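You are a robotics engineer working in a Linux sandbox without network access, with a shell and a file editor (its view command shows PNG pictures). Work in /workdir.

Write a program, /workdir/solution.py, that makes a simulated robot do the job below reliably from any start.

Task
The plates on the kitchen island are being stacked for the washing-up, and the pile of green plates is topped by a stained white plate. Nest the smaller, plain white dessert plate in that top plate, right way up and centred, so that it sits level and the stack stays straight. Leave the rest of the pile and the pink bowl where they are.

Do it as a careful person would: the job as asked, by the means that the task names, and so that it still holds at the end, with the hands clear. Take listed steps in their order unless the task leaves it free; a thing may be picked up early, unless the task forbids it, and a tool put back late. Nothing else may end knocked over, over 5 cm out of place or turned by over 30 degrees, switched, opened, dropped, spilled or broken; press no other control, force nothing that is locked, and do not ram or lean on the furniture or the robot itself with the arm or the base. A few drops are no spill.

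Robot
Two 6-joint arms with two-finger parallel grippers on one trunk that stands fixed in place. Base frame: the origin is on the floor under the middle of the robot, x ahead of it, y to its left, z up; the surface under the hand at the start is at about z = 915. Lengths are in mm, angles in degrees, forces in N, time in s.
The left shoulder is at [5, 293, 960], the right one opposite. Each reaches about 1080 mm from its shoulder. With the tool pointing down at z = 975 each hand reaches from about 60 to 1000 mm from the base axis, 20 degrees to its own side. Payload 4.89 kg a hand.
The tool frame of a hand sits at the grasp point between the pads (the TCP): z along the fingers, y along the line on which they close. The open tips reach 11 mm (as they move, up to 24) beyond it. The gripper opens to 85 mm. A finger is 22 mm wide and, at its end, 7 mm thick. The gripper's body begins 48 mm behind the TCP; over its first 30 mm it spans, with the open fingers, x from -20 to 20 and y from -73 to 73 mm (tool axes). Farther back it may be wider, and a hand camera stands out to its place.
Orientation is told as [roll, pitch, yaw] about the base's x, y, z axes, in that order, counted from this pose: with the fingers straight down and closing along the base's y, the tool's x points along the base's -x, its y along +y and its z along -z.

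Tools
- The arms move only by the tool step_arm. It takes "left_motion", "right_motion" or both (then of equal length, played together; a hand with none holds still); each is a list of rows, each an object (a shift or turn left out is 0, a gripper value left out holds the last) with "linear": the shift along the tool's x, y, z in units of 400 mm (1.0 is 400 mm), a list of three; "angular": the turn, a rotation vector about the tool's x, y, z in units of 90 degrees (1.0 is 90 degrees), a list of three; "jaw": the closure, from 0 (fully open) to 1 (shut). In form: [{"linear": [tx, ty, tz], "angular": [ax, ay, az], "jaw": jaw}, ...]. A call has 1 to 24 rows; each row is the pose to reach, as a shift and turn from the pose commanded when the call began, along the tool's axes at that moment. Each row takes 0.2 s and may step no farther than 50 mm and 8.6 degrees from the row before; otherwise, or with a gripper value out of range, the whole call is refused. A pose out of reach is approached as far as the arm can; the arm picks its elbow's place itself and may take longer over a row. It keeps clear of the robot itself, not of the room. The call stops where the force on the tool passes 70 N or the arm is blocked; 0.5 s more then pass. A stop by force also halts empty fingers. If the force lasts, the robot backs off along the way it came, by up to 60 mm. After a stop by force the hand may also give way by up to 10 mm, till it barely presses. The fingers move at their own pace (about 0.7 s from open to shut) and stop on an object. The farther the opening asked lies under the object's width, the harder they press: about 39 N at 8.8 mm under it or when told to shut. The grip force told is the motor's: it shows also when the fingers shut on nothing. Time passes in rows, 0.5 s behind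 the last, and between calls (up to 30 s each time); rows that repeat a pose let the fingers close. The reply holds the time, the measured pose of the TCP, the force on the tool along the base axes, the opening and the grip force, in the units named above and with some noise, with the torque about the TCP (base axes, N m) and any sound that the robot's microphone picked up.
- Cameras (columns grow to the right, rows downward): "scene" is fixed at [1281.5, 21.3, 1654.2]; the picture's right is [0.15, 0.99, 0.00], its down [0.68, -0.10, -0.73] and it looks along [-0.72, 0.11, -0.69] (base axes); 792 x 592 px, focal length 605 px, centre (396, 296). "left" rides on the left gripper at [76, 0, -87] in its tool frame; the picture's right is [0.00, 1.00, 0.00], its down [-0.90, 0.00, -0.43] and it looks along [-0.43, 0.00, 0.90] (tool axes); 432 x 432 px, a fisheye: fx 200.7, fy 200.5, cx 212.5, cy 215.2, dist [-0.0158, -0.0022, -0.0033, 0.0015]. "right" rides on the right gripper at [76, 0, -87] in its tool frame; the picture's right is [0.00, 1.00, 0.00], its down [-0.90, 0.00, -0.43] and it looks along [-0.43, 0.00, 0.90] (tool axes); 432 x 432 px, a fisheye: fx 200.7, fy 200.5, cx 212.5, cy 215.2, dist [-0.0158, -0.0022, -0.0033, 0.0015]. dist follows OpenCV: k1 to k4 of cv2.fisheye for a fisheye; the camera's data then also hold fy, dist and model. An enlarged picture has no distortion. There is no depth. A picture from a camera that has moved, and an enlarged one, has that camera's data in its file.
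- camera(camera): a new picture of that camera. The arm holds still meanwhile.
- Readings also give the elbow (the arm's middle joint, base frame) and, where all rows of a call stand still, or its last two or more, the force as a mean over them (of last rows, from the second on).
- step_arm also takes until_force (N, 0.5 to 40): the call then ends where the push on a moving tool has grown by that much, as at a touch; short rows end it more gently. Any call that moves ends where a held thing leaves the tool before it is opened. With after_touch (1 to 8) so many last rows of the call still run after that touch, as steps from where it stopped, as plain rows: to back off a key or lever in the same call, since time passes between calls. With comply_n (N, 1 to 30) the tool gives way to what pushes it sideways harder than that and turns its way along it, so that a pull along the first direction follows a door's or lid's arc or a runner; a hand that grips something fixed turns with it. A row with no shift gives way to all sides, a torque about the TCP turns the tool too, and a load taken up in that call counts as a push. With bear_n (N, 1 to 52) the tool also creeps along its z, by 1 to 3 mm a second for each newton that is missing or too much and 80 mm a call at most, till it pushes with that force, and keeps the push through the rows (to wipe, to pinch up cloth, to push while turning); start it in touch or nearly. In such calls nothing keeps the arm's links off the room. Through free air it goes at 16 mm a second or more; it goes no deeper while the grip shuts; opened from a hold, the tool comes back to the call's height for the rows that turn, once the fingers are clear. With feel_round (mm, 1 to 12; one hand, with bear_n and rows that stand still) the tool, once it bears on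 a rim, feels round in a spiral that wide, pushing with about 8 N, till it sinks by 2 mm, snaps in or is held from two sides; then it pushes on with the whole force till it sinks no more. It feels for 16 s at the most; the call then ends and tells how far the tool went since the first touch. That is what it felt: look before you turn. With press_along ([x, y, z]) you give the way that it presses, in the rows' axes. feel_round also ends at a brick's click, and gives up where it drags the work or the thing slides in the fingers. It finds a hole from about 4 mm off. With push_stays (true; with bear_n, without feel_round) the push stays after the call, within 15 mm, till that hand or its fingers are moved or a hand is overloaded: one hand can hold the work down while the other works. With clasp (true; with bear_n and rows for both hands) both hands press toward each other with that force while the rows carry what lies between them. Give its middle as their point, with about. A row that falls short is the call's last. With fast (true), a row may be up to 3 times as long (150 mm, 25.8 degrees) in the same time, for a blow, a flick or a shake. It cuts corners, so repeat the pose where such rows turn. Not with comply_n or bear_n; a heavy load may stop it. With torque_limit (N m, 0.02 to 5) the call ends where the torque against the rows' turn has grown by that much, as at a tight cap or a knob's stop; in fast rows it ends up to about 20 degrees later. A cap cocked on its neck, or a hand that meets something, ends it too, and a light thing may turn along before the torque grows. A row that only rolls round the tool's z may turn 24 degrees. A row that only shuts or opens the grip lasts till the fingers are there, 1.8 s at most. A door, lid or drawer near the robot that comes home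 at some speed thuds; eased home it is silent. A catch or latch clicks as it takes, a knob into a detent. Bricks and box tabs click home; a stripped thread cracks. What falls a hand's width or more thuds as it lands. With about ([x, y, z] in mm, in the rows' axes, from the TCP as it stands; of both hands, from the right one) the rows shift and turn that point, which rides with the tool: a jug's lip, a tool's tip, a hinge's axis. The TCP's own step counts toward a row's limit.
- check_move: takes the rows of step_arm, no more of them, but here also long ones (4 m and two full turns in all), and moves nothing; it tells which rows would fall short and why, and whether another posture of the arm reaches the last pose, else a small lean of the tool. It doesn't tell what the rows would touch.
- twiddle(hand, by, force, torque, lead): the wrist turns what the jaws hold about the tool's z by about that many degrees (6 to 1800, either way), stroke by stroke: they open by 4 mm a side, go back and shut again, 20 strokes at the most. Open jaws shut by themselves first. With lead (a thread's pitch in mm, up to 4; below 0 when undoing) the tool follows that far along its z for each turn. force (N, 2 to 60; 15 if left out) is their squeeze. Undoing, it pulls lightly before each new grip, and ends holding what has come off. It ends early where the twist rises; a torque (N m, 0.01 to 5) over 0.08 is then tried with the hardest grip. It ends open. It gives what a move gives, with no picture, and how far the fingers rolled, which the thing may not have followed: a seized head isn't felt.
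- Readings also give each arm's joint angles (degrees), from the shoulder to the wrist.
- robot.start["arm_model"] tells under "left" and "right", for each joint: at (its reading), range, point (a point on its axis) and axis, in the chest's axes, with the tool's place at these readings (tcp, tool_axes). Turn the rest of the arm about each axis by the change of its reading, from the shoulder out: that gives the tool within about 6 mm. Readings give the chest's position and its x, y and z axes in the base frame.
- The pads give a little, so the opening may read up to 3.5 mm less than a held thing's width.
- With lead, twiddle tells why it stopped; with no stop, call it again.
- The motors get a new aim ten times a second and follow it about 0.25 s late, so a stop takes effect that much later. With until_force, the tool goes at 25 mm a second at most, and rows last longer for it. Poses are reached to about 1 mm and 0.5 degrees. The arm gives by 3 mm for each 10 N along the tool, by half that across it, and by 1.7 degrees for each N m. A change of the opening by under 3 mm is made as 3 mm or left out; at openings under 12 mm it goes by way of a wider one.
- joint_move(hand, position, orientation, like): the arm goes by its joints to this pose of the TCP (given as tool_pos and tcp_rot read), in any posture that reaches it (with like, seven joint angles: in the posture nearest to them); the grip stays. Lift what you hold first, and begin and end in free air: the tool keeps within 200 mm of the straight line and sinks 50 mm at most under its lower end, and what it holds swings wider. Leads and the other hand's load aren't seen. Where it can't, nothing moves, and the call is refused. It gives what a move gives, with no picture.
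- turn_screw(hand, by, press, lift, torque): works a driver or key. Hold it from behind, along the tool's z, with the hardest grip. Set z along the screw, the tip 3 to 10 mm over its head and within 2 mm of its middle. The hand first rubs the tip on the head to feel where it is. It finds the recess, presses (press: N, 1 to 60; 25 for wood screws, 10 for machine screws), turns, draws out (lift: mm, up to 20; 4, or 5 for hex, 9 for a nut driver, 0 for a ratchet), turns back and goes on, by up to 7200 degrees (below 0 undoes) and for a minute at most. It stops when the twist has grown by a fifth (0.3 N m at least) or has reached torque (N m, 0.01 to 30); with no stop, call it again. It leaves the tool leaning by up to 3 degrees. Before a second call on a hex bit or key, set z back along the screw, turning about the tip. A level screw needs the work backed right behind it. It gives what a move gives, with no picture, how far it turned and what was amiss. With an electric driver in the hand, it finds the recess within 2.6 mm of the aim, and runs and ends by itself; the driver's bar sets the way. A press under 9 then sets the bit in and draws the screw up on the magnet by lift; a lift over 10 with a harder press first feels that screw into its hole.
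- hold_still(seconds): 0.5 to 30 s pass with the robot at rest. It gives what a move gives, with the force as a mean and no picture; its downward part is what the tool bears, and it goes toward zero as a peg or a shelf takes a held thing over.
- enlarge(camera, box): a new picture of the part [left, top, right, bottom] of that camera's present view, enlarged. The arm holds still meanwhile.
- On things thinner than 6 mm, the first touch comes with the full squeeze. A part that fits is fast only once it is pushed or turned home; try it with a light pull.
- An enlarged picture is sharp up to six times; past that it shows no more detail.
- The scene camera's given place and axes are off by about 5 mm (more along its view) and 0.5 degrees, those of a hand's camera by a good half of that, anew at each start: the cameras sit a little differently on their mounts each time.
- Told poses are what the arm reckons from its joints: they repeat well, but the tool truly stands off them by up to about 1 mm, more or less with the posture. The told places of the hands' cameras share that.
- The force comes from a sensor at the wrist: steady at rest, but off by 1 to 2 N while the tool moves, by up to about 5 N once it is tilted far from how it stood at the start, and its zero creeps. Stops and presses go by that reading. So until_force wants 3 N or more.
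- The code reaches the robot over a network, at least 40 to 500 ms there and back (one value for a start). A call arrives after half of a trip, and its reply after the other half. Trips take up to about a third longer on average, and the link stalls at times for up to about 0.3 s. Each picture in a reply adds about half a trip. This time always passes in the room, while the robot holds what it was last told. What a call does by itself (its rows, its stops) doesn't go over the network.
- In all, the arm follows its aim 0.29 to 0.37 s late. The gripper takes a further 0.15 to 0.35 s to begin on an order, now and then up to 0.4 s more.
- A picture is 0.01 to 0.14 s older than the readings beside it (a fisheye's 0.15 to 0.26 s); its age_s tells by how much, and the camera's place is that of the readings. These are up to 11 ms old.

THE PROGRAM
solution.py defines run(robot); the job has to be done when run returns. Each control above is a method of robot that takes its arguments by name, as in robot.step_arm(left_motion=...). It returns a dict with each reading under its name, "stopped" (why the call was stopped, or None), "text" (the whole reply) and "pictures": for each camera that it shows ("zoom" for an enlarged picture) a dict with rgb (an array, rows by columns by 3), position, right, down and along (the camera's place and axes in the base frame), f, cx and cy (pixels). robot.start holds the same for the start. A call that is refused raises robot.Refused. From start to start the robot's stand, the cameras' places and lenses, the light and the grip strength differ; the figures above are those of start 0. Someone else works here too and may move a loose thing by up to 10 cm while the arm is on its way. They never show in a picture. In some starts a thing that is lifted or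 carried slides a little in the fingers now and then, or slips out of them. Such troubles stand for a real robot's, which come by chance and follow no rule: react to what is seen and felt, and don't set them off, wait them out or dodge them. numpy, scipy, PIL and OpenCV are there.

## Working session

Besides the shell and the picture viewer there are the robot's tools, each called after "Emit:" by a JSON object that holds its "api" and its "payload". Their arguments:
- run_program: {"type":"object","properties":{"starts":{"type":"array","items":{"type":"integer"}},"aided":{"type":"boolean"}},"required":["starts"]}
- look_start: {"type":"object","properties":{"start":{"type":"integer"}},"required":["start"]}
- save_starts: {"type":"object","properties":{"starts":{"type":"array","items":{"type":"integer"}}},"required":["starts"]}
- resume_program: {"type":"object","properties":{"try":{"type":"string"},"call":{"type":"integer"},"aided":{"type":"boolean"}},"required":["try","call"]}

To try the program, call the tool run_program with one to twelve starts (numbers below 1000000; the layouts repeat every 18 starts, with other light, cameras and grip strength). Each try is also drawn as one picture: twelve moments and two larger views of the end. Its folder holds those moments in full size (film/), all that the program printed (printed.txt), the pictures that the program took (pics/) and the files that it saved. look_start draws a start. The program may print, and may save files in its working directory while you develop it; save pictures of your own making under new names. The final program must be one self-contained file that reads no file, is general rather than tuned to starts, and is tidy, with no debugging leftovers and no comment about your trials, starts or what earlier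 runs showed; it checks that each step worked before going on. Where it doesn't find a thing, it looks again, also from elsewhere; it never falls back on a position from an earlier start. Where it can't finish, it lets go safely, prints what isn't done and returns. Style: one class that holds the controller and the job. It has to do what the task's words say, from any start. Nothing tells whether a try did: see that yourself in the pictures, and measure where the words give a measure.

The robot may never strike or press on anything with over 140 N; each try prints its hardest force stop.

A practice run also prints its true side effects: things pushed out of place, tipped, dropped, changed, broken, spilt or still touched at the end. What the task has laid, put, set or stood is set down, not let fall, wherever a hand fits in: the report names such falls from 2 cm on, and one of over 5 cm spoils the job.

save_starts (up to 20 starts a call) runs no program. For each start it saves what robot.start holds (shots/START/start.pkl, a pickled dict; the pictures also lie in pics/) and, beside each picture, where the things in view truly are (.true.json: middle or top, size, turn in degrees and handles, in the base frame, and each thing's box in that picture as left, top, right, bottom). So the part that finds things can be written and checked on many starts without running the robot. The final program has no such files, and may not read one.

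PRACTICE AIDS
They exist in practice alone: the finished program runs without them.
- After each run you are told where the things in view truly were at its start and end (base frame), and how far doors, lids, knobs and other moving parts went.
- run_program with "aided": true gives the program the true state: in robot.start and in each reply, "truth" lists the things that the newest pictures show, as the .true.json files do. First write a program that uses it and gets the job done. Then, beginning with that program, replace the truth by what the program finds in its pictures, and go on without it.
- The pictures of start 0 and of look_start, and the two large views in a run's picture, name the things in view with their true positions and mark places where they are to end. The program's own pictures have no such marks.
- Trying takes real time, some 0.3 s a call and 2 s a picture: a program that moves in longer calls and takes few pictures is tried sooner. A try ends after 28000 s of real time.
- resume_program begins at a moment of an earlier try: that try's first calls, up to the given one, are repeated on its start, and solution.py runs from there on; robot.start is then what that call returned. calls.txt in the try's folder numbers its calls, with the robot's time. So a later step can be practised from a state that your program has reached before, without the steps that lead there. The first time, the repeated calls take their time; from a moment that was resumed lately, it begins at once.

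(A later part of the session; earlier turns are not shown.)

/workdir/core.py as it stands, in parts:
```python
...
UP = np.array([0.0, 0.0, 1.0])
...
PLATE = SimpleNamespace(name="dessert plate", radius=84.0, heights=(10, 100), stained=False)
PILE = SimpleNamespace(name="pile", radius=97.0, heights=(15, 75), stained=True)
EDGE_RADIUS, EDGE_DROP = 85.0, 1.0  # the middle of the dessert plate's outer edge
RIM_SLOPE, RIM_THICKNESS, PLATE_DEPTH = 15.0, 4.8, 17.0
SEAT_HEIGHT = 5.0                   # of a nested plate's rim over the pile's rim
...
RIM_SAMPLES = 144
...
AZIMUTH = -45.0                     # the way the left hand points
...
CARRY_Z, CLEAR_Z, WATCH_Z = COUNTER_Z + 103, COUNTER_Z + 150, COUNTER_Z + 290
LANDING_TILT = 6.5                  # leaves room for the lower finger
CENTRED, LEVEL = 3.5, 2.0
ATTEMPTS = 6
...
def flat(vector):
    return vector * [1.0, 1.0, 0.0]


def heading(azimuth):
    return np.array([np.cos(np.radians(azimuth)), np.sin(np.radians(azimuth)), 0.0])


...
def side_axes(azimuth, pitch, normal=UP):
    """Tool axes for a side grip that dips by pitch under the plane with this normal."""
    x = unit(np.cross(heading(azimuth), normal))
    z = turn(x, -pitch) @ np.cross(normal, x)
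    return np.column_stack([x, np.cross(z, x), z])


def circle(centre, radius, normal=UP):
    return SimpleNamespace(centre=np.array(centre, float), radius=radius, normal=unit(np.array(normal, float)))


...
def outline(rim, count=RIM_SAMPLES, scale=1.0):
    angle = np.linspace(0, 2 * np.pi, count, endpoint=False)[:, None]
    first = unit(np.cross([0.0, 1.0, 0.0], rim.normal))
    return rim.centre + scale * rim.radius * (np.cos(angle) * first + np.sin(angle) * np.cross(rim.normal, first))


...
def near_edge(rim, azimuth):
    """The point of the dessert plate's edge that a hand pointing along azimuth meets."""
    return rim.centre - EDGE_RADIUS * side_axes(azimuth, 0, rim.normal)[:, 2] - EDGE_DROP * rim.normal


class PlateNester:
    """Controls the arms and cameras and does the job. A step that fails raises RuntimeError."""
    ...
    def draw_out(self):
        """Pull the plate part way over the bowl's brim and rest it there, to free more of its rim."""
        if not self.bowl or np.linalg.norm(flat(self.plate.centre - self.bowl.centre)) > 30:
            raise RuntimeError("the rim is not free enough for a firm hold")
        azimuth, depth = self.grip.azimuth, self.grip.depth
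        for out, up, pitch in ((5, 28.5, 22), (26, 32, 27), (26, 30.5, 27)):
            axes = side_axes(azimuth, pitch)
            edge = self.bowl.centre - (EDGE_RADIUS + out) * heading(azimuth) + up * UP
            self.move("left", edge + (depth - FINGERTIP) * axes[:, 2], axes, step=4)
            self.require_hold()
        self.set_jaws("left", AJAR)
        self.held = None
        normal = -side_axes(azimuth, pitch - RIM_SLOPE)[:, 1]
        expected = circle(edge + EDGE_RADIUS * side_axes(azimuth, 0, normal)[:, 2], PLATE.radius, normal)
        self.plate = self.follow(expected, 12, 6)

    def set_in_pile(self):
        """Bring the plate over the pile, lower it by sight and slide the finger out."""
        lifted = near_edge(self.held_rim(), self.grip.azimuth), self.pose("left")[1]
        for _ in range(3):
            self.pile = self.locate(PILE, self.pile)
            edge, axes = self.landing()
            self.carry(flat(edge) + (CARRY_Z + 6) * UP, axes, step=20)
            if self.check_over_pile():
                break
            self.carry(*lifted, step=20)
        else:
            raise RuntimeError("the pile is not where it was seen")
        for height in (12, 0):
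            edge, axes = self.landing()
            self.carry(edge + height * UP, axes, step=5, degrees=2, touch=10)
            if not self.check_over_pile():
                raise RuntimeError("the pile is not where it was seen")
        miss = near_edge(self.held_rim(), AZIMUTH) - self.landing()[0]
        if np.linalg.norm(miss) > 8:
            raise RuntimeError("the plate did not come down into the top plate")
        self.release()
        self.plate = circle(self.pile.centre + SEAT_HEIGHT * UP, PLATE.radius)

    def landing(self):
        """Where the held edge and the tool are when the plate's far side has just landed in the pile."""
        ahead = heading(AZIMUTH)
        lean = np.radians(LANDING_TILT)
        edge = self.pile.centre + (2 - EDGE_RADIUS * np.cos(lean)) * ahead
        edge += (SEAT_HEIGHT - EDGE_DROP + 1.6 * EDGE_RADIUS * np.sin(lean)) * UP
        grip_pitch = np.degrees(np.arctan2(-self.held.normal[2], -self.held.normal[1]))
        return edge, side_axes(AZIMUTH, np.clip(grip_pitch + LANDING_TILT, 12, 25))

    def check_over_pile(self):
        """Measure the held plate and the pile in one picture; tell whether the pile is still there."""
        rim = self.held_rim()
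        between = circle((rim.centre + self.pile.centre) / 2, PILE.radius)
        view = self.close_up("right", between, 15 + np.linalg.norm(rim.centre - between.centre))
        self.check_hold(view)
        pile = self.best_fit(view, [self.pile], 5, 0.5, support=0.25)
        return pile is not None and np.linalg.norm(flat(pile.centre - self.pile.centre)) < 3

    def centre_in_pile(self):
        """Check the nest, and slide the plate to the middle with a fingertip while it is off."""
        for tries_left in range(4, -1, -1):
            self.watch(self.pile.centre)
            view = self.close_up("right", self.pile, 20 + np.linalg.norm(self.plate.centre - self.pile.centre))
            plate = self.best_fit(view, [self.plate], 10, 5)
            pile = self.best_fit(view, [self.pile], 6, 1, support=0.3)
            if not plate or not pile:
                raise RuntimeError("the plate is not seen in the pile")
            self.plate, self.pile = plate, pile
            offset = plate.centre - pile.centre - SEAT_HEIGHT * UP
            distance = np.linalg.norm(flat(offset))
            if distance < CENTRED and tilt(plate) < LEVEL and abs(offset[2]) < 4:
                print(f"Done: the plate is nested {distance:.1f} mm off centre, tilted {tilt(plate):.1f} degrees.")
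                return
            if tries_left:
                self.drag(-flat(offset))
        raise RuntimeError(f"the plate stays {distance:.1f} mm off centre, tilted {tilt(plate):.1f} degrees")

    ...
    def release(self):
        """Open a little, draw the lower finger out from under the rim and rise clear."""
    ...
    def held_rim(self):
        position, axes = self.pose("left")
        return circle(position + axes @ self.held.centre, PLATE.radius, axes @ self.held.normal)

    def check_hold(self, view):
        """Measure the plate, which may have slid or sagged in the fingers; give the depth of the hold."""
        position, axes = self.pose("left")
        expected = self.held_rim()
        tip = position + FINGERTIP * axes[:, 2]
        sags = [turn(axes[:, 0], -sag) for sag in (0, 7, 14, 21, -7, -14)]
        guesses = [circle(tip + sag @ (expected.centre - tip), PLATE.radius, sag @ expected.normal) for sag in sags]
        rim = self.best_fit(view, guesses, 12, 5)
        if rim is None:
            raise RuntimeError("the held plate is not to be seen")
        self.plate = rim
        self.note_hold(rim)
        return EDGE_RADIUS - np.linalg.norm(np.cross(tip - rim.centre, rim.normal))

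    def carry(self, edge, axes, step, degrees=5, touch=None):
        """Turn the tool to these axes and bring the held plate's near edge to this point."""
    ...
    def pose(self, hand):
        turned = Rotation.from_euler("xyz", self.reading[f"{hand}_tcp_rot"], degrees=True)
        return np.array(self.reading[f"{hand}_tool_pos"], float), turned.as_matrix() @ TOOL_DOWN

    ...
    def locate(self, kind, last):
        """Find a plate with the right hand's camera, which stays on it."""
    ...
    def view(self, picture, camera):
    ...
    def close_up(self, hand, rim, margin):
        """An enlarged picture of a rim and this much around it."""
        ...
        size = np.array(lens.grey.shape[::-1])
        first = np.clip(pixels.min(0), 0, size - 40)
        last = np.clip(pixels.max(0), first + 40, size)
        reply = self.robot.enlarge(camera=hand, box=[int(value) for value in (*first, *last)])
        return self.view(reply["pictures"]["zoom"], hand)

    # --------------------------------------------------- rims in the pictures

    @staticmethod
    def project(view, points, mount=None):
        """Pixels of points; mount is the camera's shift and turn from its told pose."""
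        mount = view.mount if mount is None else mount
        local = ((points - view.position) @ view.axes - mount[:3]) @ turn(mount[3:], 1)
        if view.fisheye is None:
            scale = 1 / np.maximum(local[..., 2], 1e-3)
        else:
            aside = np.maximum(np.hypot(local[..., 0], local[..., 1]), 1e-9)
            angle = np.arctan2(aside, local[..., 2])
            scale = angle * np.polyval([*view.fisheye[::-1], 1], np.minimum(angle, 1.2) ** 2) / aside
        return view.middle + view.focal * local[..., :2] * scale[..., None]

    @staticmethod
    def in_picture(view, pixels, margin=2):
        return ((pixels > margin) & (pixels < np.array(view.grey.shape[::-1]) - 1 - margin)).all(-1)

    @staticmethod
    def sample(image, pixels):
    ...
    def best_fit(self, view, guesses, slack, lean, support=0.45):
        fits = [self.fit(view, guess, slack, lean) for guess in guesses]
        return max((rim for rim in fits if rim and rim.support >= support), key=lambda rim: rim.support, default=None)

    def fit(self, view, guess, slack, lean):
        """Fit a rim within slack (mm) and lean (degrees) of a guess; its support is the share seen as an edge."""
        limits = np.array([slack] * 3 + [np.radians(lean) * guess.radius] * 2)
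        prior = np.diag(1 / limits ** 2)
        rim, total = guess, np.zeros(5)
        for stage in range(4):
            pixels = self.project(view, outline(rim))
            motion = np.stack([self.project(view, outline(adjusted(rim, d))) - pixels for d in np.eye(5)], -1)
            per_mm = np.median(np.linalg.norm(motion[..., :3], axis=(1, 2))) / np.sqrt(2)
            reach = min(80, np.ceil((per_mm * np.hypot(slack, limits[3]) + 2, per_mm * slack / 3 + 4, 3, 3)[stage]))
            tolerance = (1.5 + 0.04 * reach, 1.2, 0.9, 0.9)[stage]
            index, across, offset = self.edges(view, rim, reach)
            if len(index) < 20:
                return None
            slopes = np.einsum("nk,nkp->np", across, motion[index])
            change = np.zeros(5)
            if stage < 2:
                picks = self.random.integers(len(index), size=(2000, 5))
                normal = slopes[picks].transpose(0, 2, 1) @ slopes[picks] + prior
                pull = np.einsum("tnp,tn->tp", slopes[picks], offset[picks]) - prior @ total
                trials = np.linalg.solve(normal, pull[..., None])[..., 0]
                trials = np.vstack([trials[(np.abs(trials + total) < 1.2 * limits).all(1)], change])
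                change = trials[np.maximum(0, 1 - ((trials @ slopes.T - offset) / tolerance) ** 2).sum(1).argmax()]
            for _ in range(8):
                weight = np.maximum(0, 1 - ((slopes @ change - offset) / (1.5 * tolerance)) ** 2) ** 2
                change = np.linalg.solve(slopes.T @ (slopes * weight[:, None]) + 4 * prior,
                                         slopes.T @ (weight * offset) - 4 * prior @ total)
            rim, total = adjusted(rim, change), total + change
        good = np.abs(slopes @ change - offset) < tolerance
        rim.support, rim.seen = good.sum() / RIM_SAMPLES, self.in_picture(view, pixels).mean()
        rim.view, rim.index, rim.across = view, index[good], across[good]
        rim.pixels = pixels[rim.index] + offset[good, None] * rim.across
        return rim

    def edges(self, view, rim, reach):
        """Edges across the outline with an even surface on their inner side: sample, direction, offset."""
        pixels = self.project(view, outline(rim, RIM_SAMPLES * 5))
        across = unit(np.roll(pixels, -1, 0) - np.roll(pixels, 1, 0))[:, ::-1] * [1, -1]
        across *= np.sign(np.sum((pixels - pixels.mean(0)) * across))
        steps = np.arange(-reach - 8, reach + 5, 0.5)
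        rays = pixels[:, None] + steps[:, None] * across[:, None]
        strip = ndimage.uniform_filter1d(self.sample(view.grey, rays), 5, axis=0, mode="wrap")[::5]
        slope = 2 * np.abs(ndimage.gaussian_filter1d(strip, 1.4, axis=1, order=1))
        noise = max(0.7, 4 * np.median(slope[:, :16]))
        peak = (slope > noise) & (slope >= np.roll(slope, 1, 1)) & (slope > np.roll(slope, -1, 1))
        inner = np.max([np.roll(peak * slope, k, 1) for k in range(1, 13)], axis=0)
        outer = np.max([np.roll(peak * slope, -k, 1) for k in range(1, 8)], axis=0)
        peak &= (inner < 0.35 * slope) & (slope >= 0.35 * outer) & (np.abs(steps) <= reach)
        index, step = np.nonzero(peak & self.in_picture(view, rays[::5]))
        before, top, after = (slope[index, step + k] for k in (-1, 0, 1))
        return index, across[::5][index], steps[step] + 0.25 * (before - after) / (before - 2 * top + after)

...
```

```bash
cd /workdir && cut -c1-170 runs/011_start0/log.txt; echo; grep -v '^ ' runs/011_start1/log.txt | cut -c1-170
```

```text
FIND p01 pile [760.7 -77.  956.5] tilt0.2 sup0.99 err[3.7 1.  0.5] ttiltNone
 step t3.5 r [699.9, -105.8, 1151.2] [-0.3, -21.3, 26.3] F[-1.1, 0.1, 0.4] w85.1 
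FIT p02 r97.0 [757.3 -79.9 950.9] d[-3.4 -2.9 -5.6] tilt0.6 sup0.88 err[ 0.3 -1.9 -5.1] ttiltNone
FIND p03 dessert plate [968.6 164.3 981.9] tilt0.1 sup0.86 err[-0.4  1.3 -4.1] ttilt0
 step t6.7 r [729.7, 10.6, 1204.8] [0.4, -47.9, 32.2] F[-1.1, 0.3, 0.6] w85.1 
FIT p04 r84.0 [971.7 162.8 979.3] d[ 3.1 -1.5 -2.6] tilt0.5 sup0.85 err[ 2.6 -0.2 -6.7] ttilt0
 join t10.8 l [821.9, 288.4, 1095.5] [0.4, 66.1, 140.2] F[-2.4, -0.5, 4.3] w85.1 
 step t12.3 l [822.9, 287.8, 1094.7] [0.0, 65.9, 140.0] F[-2.6, -0.2, 3.9] w19.2 
FIT p05 r84.0 [969.  163.9 983.4] d[-2.7  1.1  4.2] tilt0.2 sup0.85 err[-0.   0.9 -2.6] ttilt0
 step t16.4 l [839.8, 209.5, 1094.6] [-62.1, 0.0, 85.2] F[-0.4, 1.2, 3.3] w19.2 
FIT p06 r84.0 [968.4 163.6 984.7] d[-3.2  0.8  5.4] tilt0.4 sup0.83 err[-0.7  0.6 -1.3] ttilt0
 step t19.6 l [914.5, 276.3, 1087.2] [-66.5, 0.7, 42.4] F[-2.7, -0.7, 3.7] w19.2 
FIT p07 r84.0 [968.8 163.1 984.1] d[-2.9  0.3  4.8] tilt0.5 sup0.82 err[-0.2  0.1 -1.9] ttilt0
 step t21.8 l [911.6, 272.3, 1057.1] [-75.0, -0.2, 44.9] F[-2.8, -0.2, 4.5] w19.2 
FIT p08 r84.0 [968.7 163.3 984. ] d[-2.9  0.5  4.8] tilt0.6 sup0.85 err[-0.3  0.4 -2. ] ttilt0
FIT p09 r84.0 [971.  162.6 979.6] d[-0.6 -0.2  0.4] tilt0.6 sup0.86 err[ 1.9 -0.4 -6.4] ttilt0
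RECON [ 1.6 -0.9 -0.6 -0.2 -0.2  0.1] [968.4 163.6 983.3] tilt0.5 err[-0.6  0.6 -2.7] ttilt0
GRIP -45.0 10 pitch15.4 cost-7.3
 step t24.1 l [882.4, 249.9, 1064.8] [-74.5, -0.4, 44.9] F[-3.0, 0.1, 4.2] w19.2 
 step t25.8 l [882.6, 248.8, 995.2] [-74.9, 0.0, 45.2] F[-2.8, -0.1, 4.2] w19.2 
FIT p10 r84.0 [968.6 163.8 983.3] d[ 0.2  0.2 -0. ] tilt0.6 sup0.85 err[-0.5  0.7 -2.7] ttilt0
 step t28.1 l [899.0, 233.4, 988.3] [-74.4, -0.4, 44.7] F[-2.9, -0.2, 4.5] w19.2 
FIT p11 r84.0 [968.7 163.7 983.2] d[ 0.3  0.1 -0.1] tilt0.5 sup0.82 err[-0.4  0.7 -2.8] ttilt0
 step t30.4 l [899.0, 232.5, 988.6] [-74.5, -0.3, 44.8] F[-2.3, 0.3, 5.7] w4.4 
 step t32.5 l [895.7, 236.2, 1008.1] [-68.0, -0.1, 44.8] F[-2.4, -0.1, 1.3] w4.4 
 step t34.6 l [881.6, 250.8, 1015.3] [-62.8, 0.0, 45.0] F[-2.2, -1.0, 2.2] w4.4 
 step t35.7 l [881.6, 250.3, 1013.0] [-63.4, 0.0, 45.2] F[-2.2, -0.9, 5.9] w4.4 
 step t38.4 l [881.6, 250.4, 1013.0] [-63.4, 0.0, 45.2] F[-2.6, 0.0, 3.5] w18.8 
FIT p12 r84.0 [949.  181.  990.8] d[ 0.2 -2.3  2.1] tilt11.9 sup0.67 err[-2.5 -0.6 -1. ] ttilt12
GRIP -45.0 22.0 pitch26.9 cost-19.4
 step t40.4 l [889.6, 239.9, 1008.2] [-63.0, 0.3, 45.2] F[-2.6, -0.8, 3.5] w18.8 
FIT p13 r84.0 [948.7 180.9 991.1] d[-0.3 -0.1  0.4] tilt11.9 sup0.67 err[-2.8 -0.7 -0.6] ttilt12
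 step t42.9 l [889.6, 240.1, 1008.3] [-62.8, 0.4, 45.2] F[-2.5, -0.2, 3.5] w4.4 
 step t45.6 l [889.2, 240.8, 1019.6] [-74.9, 0.1, 45.0] F[-2.9, 0.2, 2.2] w4.4 
FIT p14 r84.0 [ 952.4  182.  1018.2] d[ 2.7  1.7 -1.8] tilt0.2 sup0.69 err[ 0.4  1.  -2.8] ttilt1
HOLD depth 21.3 pitch 15.2 [ -3.1 -21.1  83.7]
 step t48.2 r [696.7, -109.9, 1150.7] [0.1, -21.0, 26.1] F[-0.7, 0.4, 0.4] w85.1 
FIT p15 r97.0 [756.1 -78.1 954.5] d[-1.1  1.8  3.7] tilt0.6 sup0.88 err[-0.9 -0.1 -1.5] ttiltNone
 step t53.4 l [694.5, -20.3, 1026.1] [-68.4, 0.0, 44.8] F[-3.0, 0.3, 1.7] w4.4 
FIT p16 r84.0 [ 756.   -80.7 1017. ] d[-1.  -1.8  2.1] tilt7.3 sup0.72 err[-0.9  0.2  0.1] ttilt6
HOLD depth 21.2 pitch 14.3 [ -1.1 -23.2  83.5]
FIT p16 r97.0 [756.7 -78.2 953.5] d[ 0.5 -0.1 -1. ] tilt0.6 sup0.47 err[-0.3 -0.2 -2.5] ttiltNone
 step t57.0 l [696.1, -20.1, 985.7] [-69.2, 0.0, 45.1] F[-2.9, -0.4, 1.7] w4.4 
FIT p17 r84.0 [758.4 -79.8 977. ] d[ 0.4  0.4 -0.8] tilt5.5 sup0.74 err[-0.3 -0.1  0.1] ttilt5
HOLD depth 21.0 pitch 15.3 [ -1.7 -22.5  83.7]
FIT p17 r97.0 [756.4 -77.6 956.3] d[0.2 0.5 1.8] tilt0.5 sup0.40 err[-0.6  0.4  0.3] ttiltNone
 step t59.5 l [695.7, -19.1, 975.1] [-68.1, -0.1, 45.1] F[-2.8, -0.1, 1.8] w4.4 
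FIT p18 r84.0 [758.3 -78.3 964.6] d[ 0.5  0.4 -0.1] tilt5.9 sup0.84 err[-0.3  0.5 -1.3] ttilt6
HOLD depth 20.8 pitch 16.0 [ -2.3 -22.4  83.8]
FIT p18 r97.0 [756.7 -77.4 954.1] d[ 0.6  0.7 -0.5] tilt0.6 sup0.52 err[-0.3  0.6 -1.9] ttiltNone
 step t61.9 l [695.7, -19.4, 978.1] [-68.1, -0.1, 45.1] F[-2.6, -0.5, 3.2] w14.1 
 step t65.8 l [671.4, 5.0, 981.2] [-68.1, -0.1, 45.1] F[-2.5, 0.0, 4.1] w14.1 
 step t67.3 l [638.9, 38.4, 1065.4] [-68.1, -0.1, 45.2] F[-2.7, 0.0, 3.8] w14.1 
FIT p19 r84.0 [754.6 -75.5 959.5] d[-1.5  2.6 -0. ] tilt0.5 sup0.88 err[-0.4 -0.6 -0.5] ttilt0
FIT p19 r97.0 [756.4 -78.1 953.1] d[ 0.2  0.  -1.5] tilt0.4 sup0.53 err[ 0.4 -0.1 -2.9] ttiltNone

FIND p01 pile [686.3 -67.5 949.6] tilt0.3 sup0.88 err[ 0.3 10.5 -6.4] ttiltNone
FIT p02 r97.0 [687.1 -74.9 949.8] d[ 0.7 -7.4  0.2] tilt0.8 sup0.80 err[ 1.1  3.1 -6.2] ttiltNone
FIND p03 dessert plate [897.5 169.5 976.6] tilt0.2 sup0.79 err[-0.5  6.5 -9.4] ttilt0
FIT p04 r84.0 [901.2 168.6 980.6] d[ 3.8 -0.9  4.1] tilt0.4 sup0.81 err[ 3.2  5.6 -5.4] ttilt0
FIT p05 r84.0 [898.  159.7 985.2] d[-3.2 -8.9  4.6] tilt0.2 sup0.90 err[ 0.  -3.2 -0.8] ttilt0
FIT p06 r84.0 [897.4 159.5 980.8] d[-3.8 -9.1  0.2] tilt0.4 sup0.84 err[-0.6 -3.5 -5.2] ttilt0
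FIT p07 r84.0 [895.3 160.5 981.8] d[-5.9 -8.   1.1] tilt0.5 sup0.83 err[-2.7 -2.4 -4.2] ttilt0
FIT p08 r84.0 [896.5 160.1 980.6] d[-4.7 -8.5 -0. ] tilt0.6 sup0.90 err[-1.5 -2.8 -5.4] ttilt0
FIT p09 r84.0 [901.2 168.6 980.2] d[ 0.  -0.  -0.4] tilt0.5 sup0.83 err[ 3.1  5.5 -5.8] ttilt0
RECON [-1.9  0.3 -0.7 -0.5  0.2 -0.2] [897.5 161.5 982.5] tilt0.6 err[-0.6 -1.5 -3.5] ttilt0
GRIP -45.0 10 pitch15.5 cost-7.3
FIT p10 r84.0 [897.2 161.6 982.9] d[-0.2  0.1  0.4] tilt0.4 sup0.78 err[-0.8 -1.4 -3.1] ttilt0
FIT p11 r84.0 [897.5 161.8 982.6] d[0.1 0.3 0.1] tilt0.4 sup0.74 err[-0.5 -1.3 -3.4] ttilt0
FIT p12 r84.0 [878.  178.6 991. ] d[ 0.2 -2.6  3.2] tilt11.8 sup0.65 err[-2.4 -2.9 -0.8] ttilt12
GRIP -45.0 22.0 pitch26.8 cost-19.4
FIT p13 r84.0 [878.2 178.7 990.1] d[ 0.2  0.1 -0.9] tilt11.6 sup0.72 err[-2.3 -2.9 -1.6] ttilt12
FIT p14 r84.0 [ 881.   178.8 1017.4] d[ 2.8  0.8 -1.9] tilt1.4 sup0.65 err[-0.8 -1.1 -2.6] ttilt2
HOLD depth 20.6 pitch 15.5 [ -3.4 -21.2  84.3]
FIT p15 r97.0 [684.  -80.7 954.4] d[-3.1 -5.9  4.5] tilt0.9 sup0.77 err[-2.  -2.7 -1.6] ttiltNone
FIT p16 r84.0 [ 685.8  -84.5 1017.8] d[-1.7 -2.   3. ] tilt7.7 sup0.72 err[-3.1 -2.5 -0.1] ttilt7
HOLD depth 21.0 pitch 14.2 [ -0.8 -24.1  83.4]
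FIT p16 r97.0 [684.7 -80.9 952.6] d[ 0.7 -0.1 -1.7] tilt0.8 sup0.37 err[-1.3 -2.9 -3.4] ttiltNone
FIT p17 r84.0 [685.6 -82.3 976.2] d[ 0.6  0.2 -0.8] tilt5.3 sup0.67 err[-2.  -2.5 -0.8] ttilt6
HOLD depth 20.5 pitch 15.6 [ -1.4 -23.5  83.9]
FIT p17 r97.0 [684.3 -80.5 957.4] d[0.3 0.3 3. ] tilt0.8 sup0.34 err[-1.7 -2.5  1.4] ttiltNone
FIT p18 r84.0 [688.7 -85.8 965.1] d[ 2.9 -3.6 -1.3] tilt5.1 sup0.83 err[-1.8 -2.  -0.9] ttilt6
HOLD depth 15.6 pitch 16.6 [ -1.  -24.   88.7]
FIT p18 r97.0 [685.6 -78.1 950. ] d[ 1.6  2.6 -4.4] tilt0.5 sup0.51 err[-0.4 -0.1 -6. ] ttiltNone
FIT p19 r97.0 [683.8 -80.8 954.6] d[-0.1 -0.   0.2] tilt0.8 sup0.76 err[-2.2 -2.8 -1.4] ttiltNone
FIT p20 r84.0 [877.  179.8 991.2] d[-2.4  0.7 -4. ] tilt12.4 sup0.74 err[-3.5 -2.7 -0.6] ttilt12
FIT p21 r84.0 [877.6 182.8 990.7] d[ 0.7  3.1 -0.4] tilt13.0 sup0.71 err[-2.9  0.4 -1. ] ttilt12
FIT p22 r84.0 [877.7 181.9 991.3] d[0.7 2.1 0.1] tilt12.4 sup0.76 err[-2.8 -0.6 -0.5] ttilt12
FIT p23 r84.0 [878.7 181.7 989.4] d[ 1.7  1.9 -1.7] tilt12.6 sup0.90 err[-1.8 -0.7 -2.3] ttilt12
FIT p24 r84.0 [879.3 182.  988.7] d[ 2.3  2.3 -2.5] tilt12.8 sup0.88 err[-1.2 -0.4 -3.1] ttilt12
FIT p25 r84.0 [876.9 179.8 991.5] d[-0.1  0.   0.3] tilt12.4 sup0.77 err[-3.6 -2.6 -0.3] ttilt12
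RECON [-1.5  1.8  0.6 -0.1 -0.2  0.6] [879.9 182.4 989.6] tilt12.8 err[-0.6  0.1 -2.2] ttilt12
GRIP -45.0 22.0 pitch27.7 cost-19.4
FIT p26 r84.0 [879.8 182.3 989.6] d[-0. -0.  0.] tilt12.3 sup0.74 err[-0.6 -0.1 -2.1] ttilt12
FIT p27 r84.0 [880.  182.5 989.4] d[ 0.1  0.1 -0.1] tilt12.3 sup0.67 err[-0.5  0.  -2.3] ttilt12
FIT p28 r84.0 [ 883.6  182.9 1015.9] d[ 2.6  1.9 -3. ] tilt0.3 sup0.69 err[ 2.7  1.8 -5.1] ttilt1
HOLD depth 21.8 pitch 15.4 [ -3.3 -18.9  83.8]
FIT p29 r97.0 [686.5 -79.4 951.1] d[ 2.7  1.4 -3.5] tilt0.9 sup0.78 err[ 0.5 -1.4 -4.9] ttiltNone
FIT p30 r84.0 [ 688.6  -88.4 1015.3] d[ 1.8 -8.5 -0.7] tilt8.0 sup0.74 err[-0.5 -1.5 -2.6] ttilt7
HOLD depth 14.6 pitch 14.0 [  1.4 -21.   90.9]
FIT p30 r97.0 [687.1 -79.5 950. ] d[ 0.6 -0.2 -1.1] tilt0.9 sup0.42 err[ 1.1 -1.5 -6. ] ttiltNone
FIT p31 r84.0 [688.4 -81.1 974.8] d[0.1 0.3 1.1] tilt6.1 sup0.67 err[ 0.7 -1.3 -2.2] ttilt5
HOLD depth 14.8 pitch 14.5 [  1.1 -22.   90.3]
FIT p31 r97.0 [686.4 -79.8 955.9] d[-0.1 -0.4  4.8] tilt1.0 sup0.37 err[ 0.4 -1.8 -0.1] ttiltNone
FIT p32 r84.0 [689.  -80.6 960.8] d[ 0.8  0.5 -1.7] tilt4.9 sup0.83 err[ 1.4 -1.  -4.2] ttilt5
HOLD depth 14.4 pitch 15.8 [  0.3 -20.5  91.1]
FIT p32 r97.0 [687.5 -79.5 948.9] d[ 0.9 -0.1 -2.2] tilt0.9 sup0.49 err[ 1.5 -1.5 -7.1] ttiltNone
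FIT p33 r84.0 [686.1 -78.7 956.3] d[-0.4  0.7  0.2] tilt1.1 sup0.83 err[ 0.3 -1.8 -3.7] ttilt0
FIT p33 r97.0 [686.8 -78.6 949.6] d[ 0.3  0.8 -1.5] tilt1.2 sup0.57 err[ 0.8 -0.6 -6.4] ttiltNone
```

```bash
cd /workdir && cat > off.py <<'EOF'
import pickle, numpy as np, cv2, importlib, core
from core import *
np.set_printoptions(precision=1, suppress=True, linewidth=200)
def nester():
    n=PlateNester.__new__(PlateNester); n.random=np.random.default_rng(0); n.mounts={c:np.zeros(6) for c in('scene','left','right')}; return n
def load(n,f):
    d=pickle.load(open(f,'rb')); n.mounts=d['mounts']; return n.view(d['pic'],d['cam']),d
def draw(n,v,rims,k=2,gain=1.3):
    im=cv2.resize(np.clip(v.rgb*gain,0,255).astype(np.uint8),None,fx=k,fy=k,interpolation=cv2.INTER_CUBIC)
    for r,c in zip(rims,[(255,0,0),(0,0,255),(255,255,0)]):
        if r is None: continue
        for p in r.pixels: cv2.circle(im,tuple(int(x) for x in p*k),1,c,-1)
    return im
def save(ims,name,cols=2):
    while len(ims)%cols: ims.append(ims[0]*0)
    cv2.imwrite(name,np.vstack([np.hstack(ims[i:i+cols]) for i in range(0,len(ims),cols)])[...,::-1])
EOF
cat > t3.py <<'EOF'
from off import *
n=nester(); ims=[]
for f,S,P in (('runs/011_start0/p19.pkl',[756.1,-78.1,954.5],[754.6,-75.5,959.5]),('runs/011_start1/p18.pkl',[684,-80.7,954.4],[688.7,-85.8,965.1])):
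    v,d=load(n,f); a=n.fit(v,circle(S,97),5,.5); b=n.fit(v,circle(P,84),10,6); print(a.centre,a.support); ims.append(draw(n,v,[a,b]))
save(ims,'m0.png')
EOF
python3 t3.py
```

```text
[756.3 -78.1 953.1] 0.5347222222222222
[684.2 -80.8 953.1] 0.5347222222222222
```

View /workdir/m0.png

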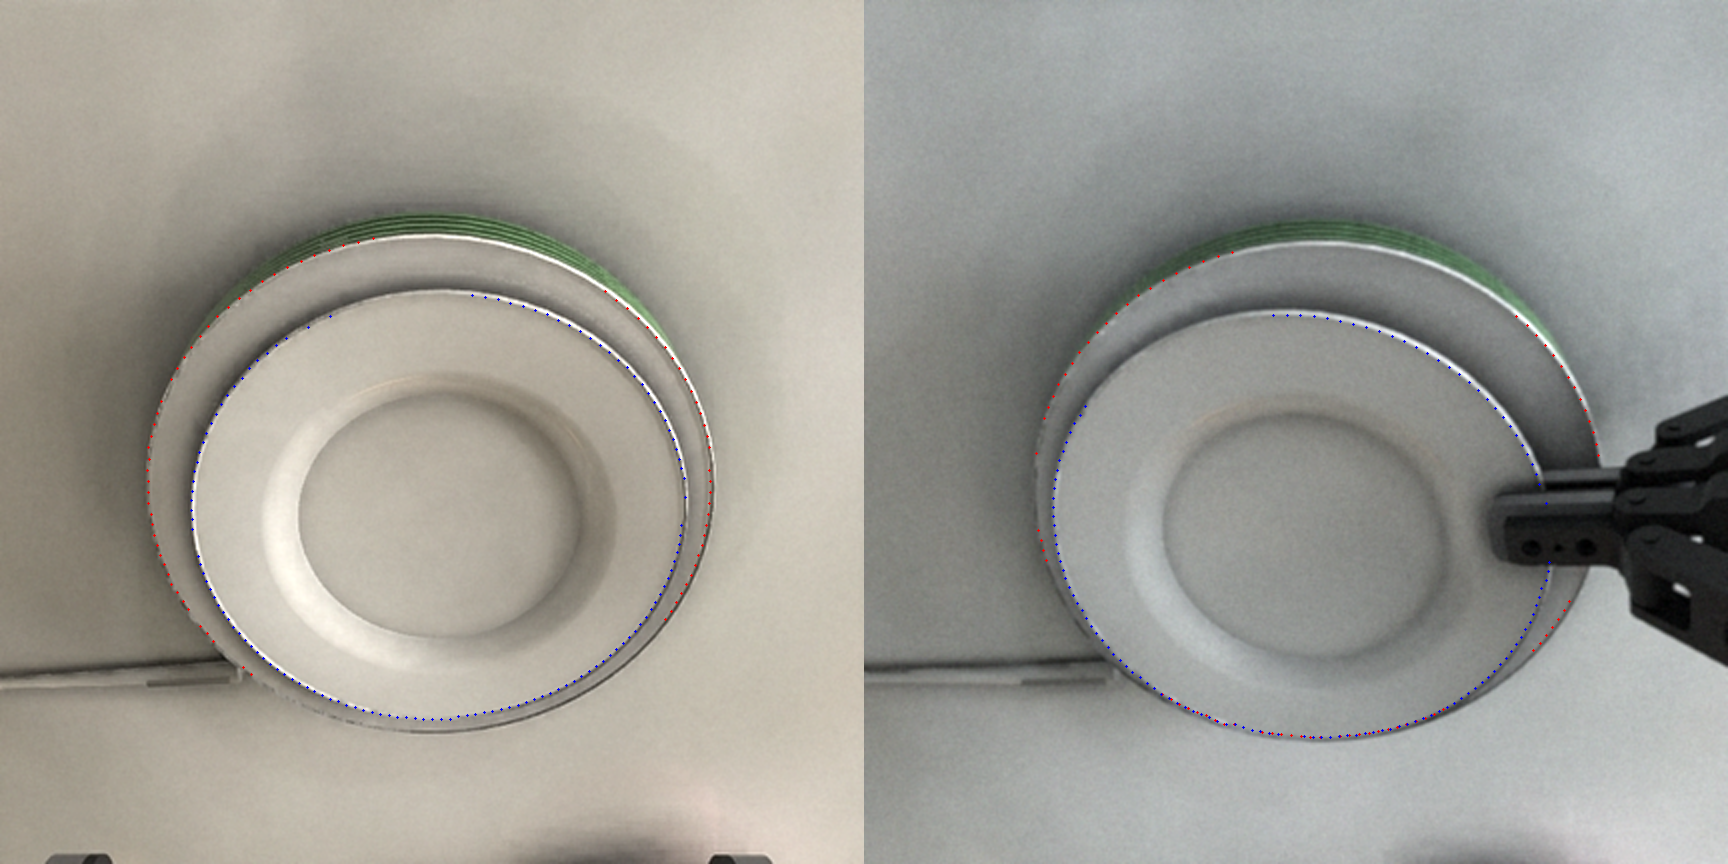

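```bash
cd /workdir && python3 - <<'EOF'
s=open('core.py').read()
def rep(a,b):
    global s
    assert s.count(a)==1,(s.count(a),a)
    s=s.replace(a,b)
rep("EDGE_RADIUS, EDGE_DROP = 85.0, 1.0  # the middle of the dessert plate's outer edge","EDGE_RADIUS = 85.0                  # of the dessert plate's outer edge")
rep("[:, 2] - EDGE_DROP * rim.normal","[:, 2]")
rep("(SEAT_HEIGHT - EDGE_DROP + 1.6","(SEAT_HEIGHT + 1.6")
rep("((5, 28.5, 22), (26, 32, 27), (26, 30.5, 27))","((5, 30, 22), (26, 34, 27), (26, 32.5, 27))")
a=s.index("    def set_in_pile(self):"); b=s.index("    def centre_in_pile(self):")
s=s[:a]+'''    def set_in_pile(self):
        """Carry the plate to the pile, land it there and slide the finger out."""
        lifted, lifted_axes = near_edge(self.held_rim(), self.grip.azimuth), self.pose("left")[1]
        for _ in range(3):
            self.pile = self.locate(PILE, self.pile)
            if self.land():
                self.release()
                self.plate = circle(self.pile.centre + SEAT_HEIGHT * UP, PLATE.radius)
                return
            edge, axes = self.landing()
            self.carry(flat(edge) + CARRY_Z * UP, axes, step=8)
            self.carry(lifted, lifted_axes, step=20)
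        raise RuntimeError("the pile does not stay where it was seen")

    def land(self):
        """Lower the plate into the pile by sight; give up, with False, if the pile has moved."""
        for height in (50, 12, 0, 0, 0):
            edge, axes = self.landing()
            if height > 12:
                self.carry(edge + height * UP, axes, step=20)
            else:
                self.carry(edge + height * UP, axes, step=5, degrees=2, touch=10)
            between = circle((self.plate.centre + self.pile.centre) / 2, PILE.radius)
            view = self.close_up("right", between, 12 + np.linalg.norm(self.plate.centre - between.centre))
            self.check_hold(view)
            pile = self.pile_under_plate(view)
            if pile is None or np.linalg.norm(pile.centre - self.pile.centre) > 3:
                return False
            miss = (near_edge(self.plate, AZIMUTH) - self.landing()[0]) * [1, 1, 0.6]
            if np.linalg.norm(miss) < 2:
                return True
        if np.linalg.norm(miss) > 7:
            raise RuntimeError("the plate did not come down into the top plate")
        return True

    def landing(self):
        """Where the held edge and the tool are when the plate's far side has just landed in the pile."""
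        lean = np.radians(LANDING_TILT)
        edge = self.pile.centre + (LANDING_LEAD - EDGE_RADIUS * np.cos(lean)) * heading(AZIMUTH)
        edge += (SEAT_HEIGHT + (EDGE_RADIUS + FOOT_RADIUS) * np.sin(lean)) * UP
        grip_pitch = np.degrees(np.arctan2(-self.held.normal[2], -self.held.normal[1]))
        return edge, side_axes(AZIMUTH, np.clip(grip_pitch + LANDING_TILT, 12, 25))

    def pile_under_plate(self, view):
        """The pile, from the part of its rim that the plate leaves in sight."""
        pile = self.fit(view, self.pile, np.array([5, 5, 0.2]), 0.1, cover=self.plate)
        return pile if pile and pile.support > 0.4 * pile.seen else None

'''+s[b:]
rep('''            plate = self.best_fit(view, [self.plate], 10, 5)
            pile = self.best_fit(view, [self.pile], 6, 1, support=0.3)
            if not plate or not pile:
                raise RuntimeError("the plate is not seen in the pile")
            self.plate, self.pile = plate, pile
''','''            self.plate = plate = self.best_fit(view, [self.plate], 10, 5)
            pile = plate and self.pile_under_plate(view)
            if not pile:
                raise RuntimeError("the plate is not seen in the pile")
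''')
rep("EDGE_RADIUS = 85.0                  # of the dessert plate's outer edge","EDGE_RADIUS, FOOT_RADIUS = 85.0, 50.0  # of the dessert plate")
rep("LANDING_TILT = 6.5                  # leaves room for the lower finger","LANDING_TILT = 6.5                  # leaves room for the lower finger\nLANDING_LEAD = 3.0                  # the leaving finger draws the plate back by about this much")
rep("def fit(self, view, guess, slack, lean):","def fit(self, view, guess, slack, lean, cover=None):")
rep("limits = np.array([slack] * 3 + [np.radians(lean) * guess.radius] * 2)","limits = np.r_[slack * np.ones(3), [np.radians(lean) * guess.radius] * 2]")
rep("reach = min(80, np.ceil((per_mm * np.hypot(slack, limits[3]) + 2, per_mm * slack / 3 + 4, 3, 3)[stage]))","reach = min(80, np.ceil((per_mm * np.hypot(*limits[::3]) + 2, per_mm * limits[0] / 3 + 4, 3, 3)[stage]))")
rep('''            index, across, offset = self.edges(view, rim, reach)
''','''            seen = self.in_picture(view, pixels) & ~self.covered(view, rim, cover)
            index, across, offset = self.edges(view, rim, reach, seen)
''')
rep("self.in_picture(view, pixels).mean()","seen.mean()")
rep("def edges(self, view, rim, reach):","def edges(self, view, rim, reach, seen):")
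rep("np.nonzero(peak & self.in_picture(view, rays[::5]))","np.nonzero(peak & seen[:, None] & self.in_picture(view, rays[::5]))")
rep('''    def edges(self''','''    @staticmethod
    def covered(view, rim, cover):
        """Which samples of a rim lie behind another plate, or next to its edge."""
        if cover is None:
            return np.zeros(RIM_SAMPLES, bool)
        eye = view.position + view.axes @ view.mount[:3]
        rays = outline(rim) - eye
        hits = eye + rays * ((cover.centre - eye) @ cover.normal / (rays @ cover.normal))[:, None]
        return np.linalg.norm(hits - cover.centre, axis=1) < cover.radius + 6

    def edges(self''')
open('core.py','w').write(s)
d=open('dev.py').read()
d=d.replace("    def check_hold(s","""    def pile_under_plate(s, v):
        r = s.fit(v, s.pile, np.array([5, 5, 0.2]), 0.1, cover=s.plate)
        s.p(f'UNDER p{s.n:02d}', 'none' if r is None else f'd{r.centre-s.pile.centre} sup{r.support:.2f}/{r.seen:.2f} plate-pile{s.plate.centre-s.pile.centre}', [s.truth[k]['centre'] for k in (('snack plate',False),('lunch plate',False),('cereal bowl',False)) if k in s.truth])
        return super().pile_under_plate(v)
    def check_hold(s""")
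open('dev.py','w').write(d)
EOF
cat core.py dev.py > solution.py
```

```text
(no output)
```

Emit:
{"api": "run_program", "payload": {"starts": [2,9,11,15,16,17], "aided": true}}

```text
start 2: the program ran to its end; ended at 54 s after 36 calls; force stops 0; side effects: none; picture: runs/012_start2/film.png
truly, at the start (base frame, mm): snack plate middle [933.0, 127.0, 976.0], turned -135.0 degrees; lunch plate top [721.0, -113.0, 940.0], turned -135.0 degrees; lunch plate middle [721.0, -113.0, 945.0], turned -135.0 degrees; side plate middle [721.0, -113.0, 940.0], turned -135.0 degrees; side plate middle [721.0, -113.0, 935.0], turned -135.0 degrees; side plate middle [721.0, -113.0, 930.0], turned -135.0 degrees; side plate middle [721.0, -113.0, 925.0], turned -135.0 degrees
truly, at the end (base frame, mm): snack plate middle [720.0, -112.0, 950.0], turned -135.0 degrees; lunch plate top [721.0, -113.0, 940.0], turned -135.0 degrees; lunch plate middle [721.0, -113.0, 945.0], turned -135.0 degrees; side plate middle [721.0, -113.0, 940.0], turned -135.0 degrees; side plate middle [721.0, -113.0, 935.0], turned -135.0 degrees; side plate middle [721.0, -113.0, 930.0], turned -135.0 degrees; side plate middle [721.0, -113.0, 925.0], turned -135.0 degrees; pen middle [877.0, -212.0, 919.0], turned -60.0 degrees; cereal bowl middle [934.0, 127.0, 946.0], turned -135.0 degrees
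Done: the plate is nested 1.8 mm off centre, tilted 0.7 degrees.

start 9: the program ran to its end; ended at 63 s after 49 calls; force stops 0; side effects: none; picture: runs/012_start9/film.png
truly, at the start (base frame, mm): snack plate middle [898.0, 163.0, 976.0], turned -135.0 degrees; lunch plate top [686.0, -78.0, 940.0], turned -135.0 degrees; lunch plate middle [686.0, -78.0, 945.0], turned -135.0 degrees; side plate middle [686.0, -78.0, 940.0], turned -135.0 degrees; side plate middle [686.0, -78.0, 935.0], turned -135.0 degrees; side plate middle [686.0, -78.0, 930.0], turned -135.0 degrees; side plate middle [686.0, -78.0, 925.0], turned -135.0 degrees
truly, at the end (base frame, mm): snack plate middle [686.0, -77.0, 950.0], turned -135.0 degrees; lunch plate top [686.0, -78.0, 940.0], turned -135.0 degrees; lunch plate middle [686.0, -78.0, 945.0], turned -135.0 degrees; side plate middle [686.0, -78.0, 940.0], turned -135.0 degrees; side plate middle [686.0, -78.0, 935.0], turned -135.0 degrees; side plate middle [686.0, -78.0, 930.0], turned -135.0 degrees; side plate middle [686.0, -78.0, 925.0], turned -135.0 degrees; pen middle [841.0, -177.0, 919.0], turned -60.0 degrees; cereal bowl middle [899.0, 161.0, 946.0], turned -135.0 degrees
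Setback: the views of the plate do not agree.
Done: the plate is nested 0.8 mm off centre, tilted 0.6 degrees.

start 11: the program ran to its end; ended at 48 s after 36 calls; force stops 0; side effects: none; picture: runs/012_start11/film.png
truly, at the start (base frame, mm): snack plate middle [933.0, 198.0, 976.0], turned -135.0 degrees; lunch plate top [721.0, -42.0, 940.0], turned -135.0 degrees
truly, at the end (base frame, mm): snack plate middle [720.0, -41.0, 950.0], turned -135.0 degrees; lunch plate top [721.0, -42.0, 940.0], turned -135.0 degrees; lunch plate middle [721.0, -42.0, 945.0], turned -135.0 degrees; side plate middle [721.0, -42.0, 940.0], turned -135.0 degrees; side plate middle [721.0, -42.0, 935.0], turned -135.0 degrees; side plate middle [721.0, -42.0, 930.0], turned -135.0 degrees; side plate middle [721.0, -42.0, 925.0], turned -135.0 degrees; pen middle [877.0, -141.0, 919.0], turned -60.0 degrees; cereal bowl middle [934.0, 197.0, 946.0], turned -135.0 degrees
Done: the plate is nested 2.5 mm off centre, tilted 1.2 degrees.

start 15: the program ran to its end; ended at 52 s after 38 calls; force stops 0; side effects: none; picture: runs/012_start15/film.png
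truly, at the start (base frame, mm): snack plate middle [933.0, 127.0, 976.0], turned -135.0 degrees; lunch plate top [721.0, -113.0, 940.0], turned -135.0 degrees; lunch plate middle [721.0, -113.0, 945.0], turned -135.0 degrees; side plate middle [721.0, -113.0, 940.0], turned -135.0 degrees; side plate middle [721.0, -113.0, 935.0], turned -135.0 degrees; side plate middle [721.0, -113.0, 930.0], turned -135.0 degrees; side plate middle [721.0, -113.0, 925.0], turned -135.0 degrees
truly, at the end (base frame, mm): snack plate middle [720.0, -112.0, 950.0], turned -134.0 degrees; lunch plate top [721.0, -113.0, 940.0], turned -135.0 degrees; lunch plate middle [721.0, -113.0, 945.0], turned -135.0 degrees; side plate middle [721.0, -113.0, 940.0], turned -135.0 degrees; side plate middle [721.0, -113.0, 935.0], turned -135.0 degrees; side plate middle [721.0, -113.0, 930.0], turned -135.0 degrees; side plate middle [721.0, -113.0, 925.0], turned -135.0 degrees; pen middle [877.0, -212.0, 919.0], turned -60.0 degrees; cereal bowl middle [934.0, 126.0, 946.0], turned -135.0 degrees
Done: the plate is nested 1.6 mm off centre, tilted 0.9 degrees.

start 16: the program ran to its end; ended at 55 s after 36 calls; force stops 0; side effects: none; picture: runs/012_start16/film.png
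truly, at the start (base frame, mm): snack plate middle [933.0, 198.0, 976.0], turned -135.0 degrees; lunch plate top [721.0, -42.0, 940.0], turned -135.0 degrees; lunch plate middle [721.0, -42.0, 945.0], turned -135.0 degrees; side plate middle [721.0, -42.0, 940.0], turned -135.0 degrees; side plate middle [721.0, -42.0, 935.0], turned -135.0 degrees; side plate middle [721.0, -42.0, 930.0], turned -135.0 degrees; side plate middle [721.0, -42.0, 925.0], turned -135.0 degrees; pen middle [877.0, -141.0, 919.0], turned -60.0 degrees; near bar stool middle [473.0, -375.0, 541.0], turned 135.0 degrees
truly, at the end (base frame, mm): snack plate middle [720.0, -42.0, 950.0], turned -135.0 degrees; lunch plate top [721.0, -42.0, 940.0], turned -135.0 degrees; lunch plate middle [721.0, -42.0, 945.0], turned -135.0 degrees; side plate middle [721.0, -42.0, 940.0], turned -135.0 degrees; side plate middle [721.0, -42.0, 935.0], turned -135.0 degrees; side plate middle [721.0, -42.0, 930.0], turned -135.0 degrees; side plate middle [721.0, -42.0, 925.0], turned -135.0 degrees; pen middle [877.0, -141.0, 919.0], turned -60.0 degrees; cereal bowl middle [933.0, 198.0, 946.0], turned -135.0 degrees
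Done: the plate is nested 1.4 mm off centre, tilted 1.2 degrees.

start 17: the program ran to its end; ended at 52 s after 36 calls; force stops 0; side effects: none; picture: runs/012_start17/film.png
truly, at the start (base frame, mm): snack plate middle [933.0, 198.0, 976.0], turned -135.0 degrees; lunch plate top [721.0, -42.0, 940.0], turned -135.0 degrees
truly, at the end (base frame, mm): snack plate middle [721.0, -41.0, 950.0], turned -135.0 degrees; lunch plate top [721.0, -42.0, 940.0], turned -135.0 degrees; lunch plate middle [721.0, -42.0, 945.0], turned -135.0 degrees; side plate middle [721.0, -42.0, 940.0], turned -135.0 degrees; side plate middle [721.0, -42.0, 935.0], turned -135.0 degrees; side plate middle [721.0, -42.0, 930.0], turned -135.0 degrees; side plate middle [721.0, -42.0, 925.0], turned -135.0 degrees; pen middle [877.0, -141.0, 919.0], turned -60.0 degrees; cereal bowl middle [934.0, 198.0, 946.0], turned -135.0 degrees
Done: the plate is nested 1.4 mm off centre, tilted 1.3 degrees.
```

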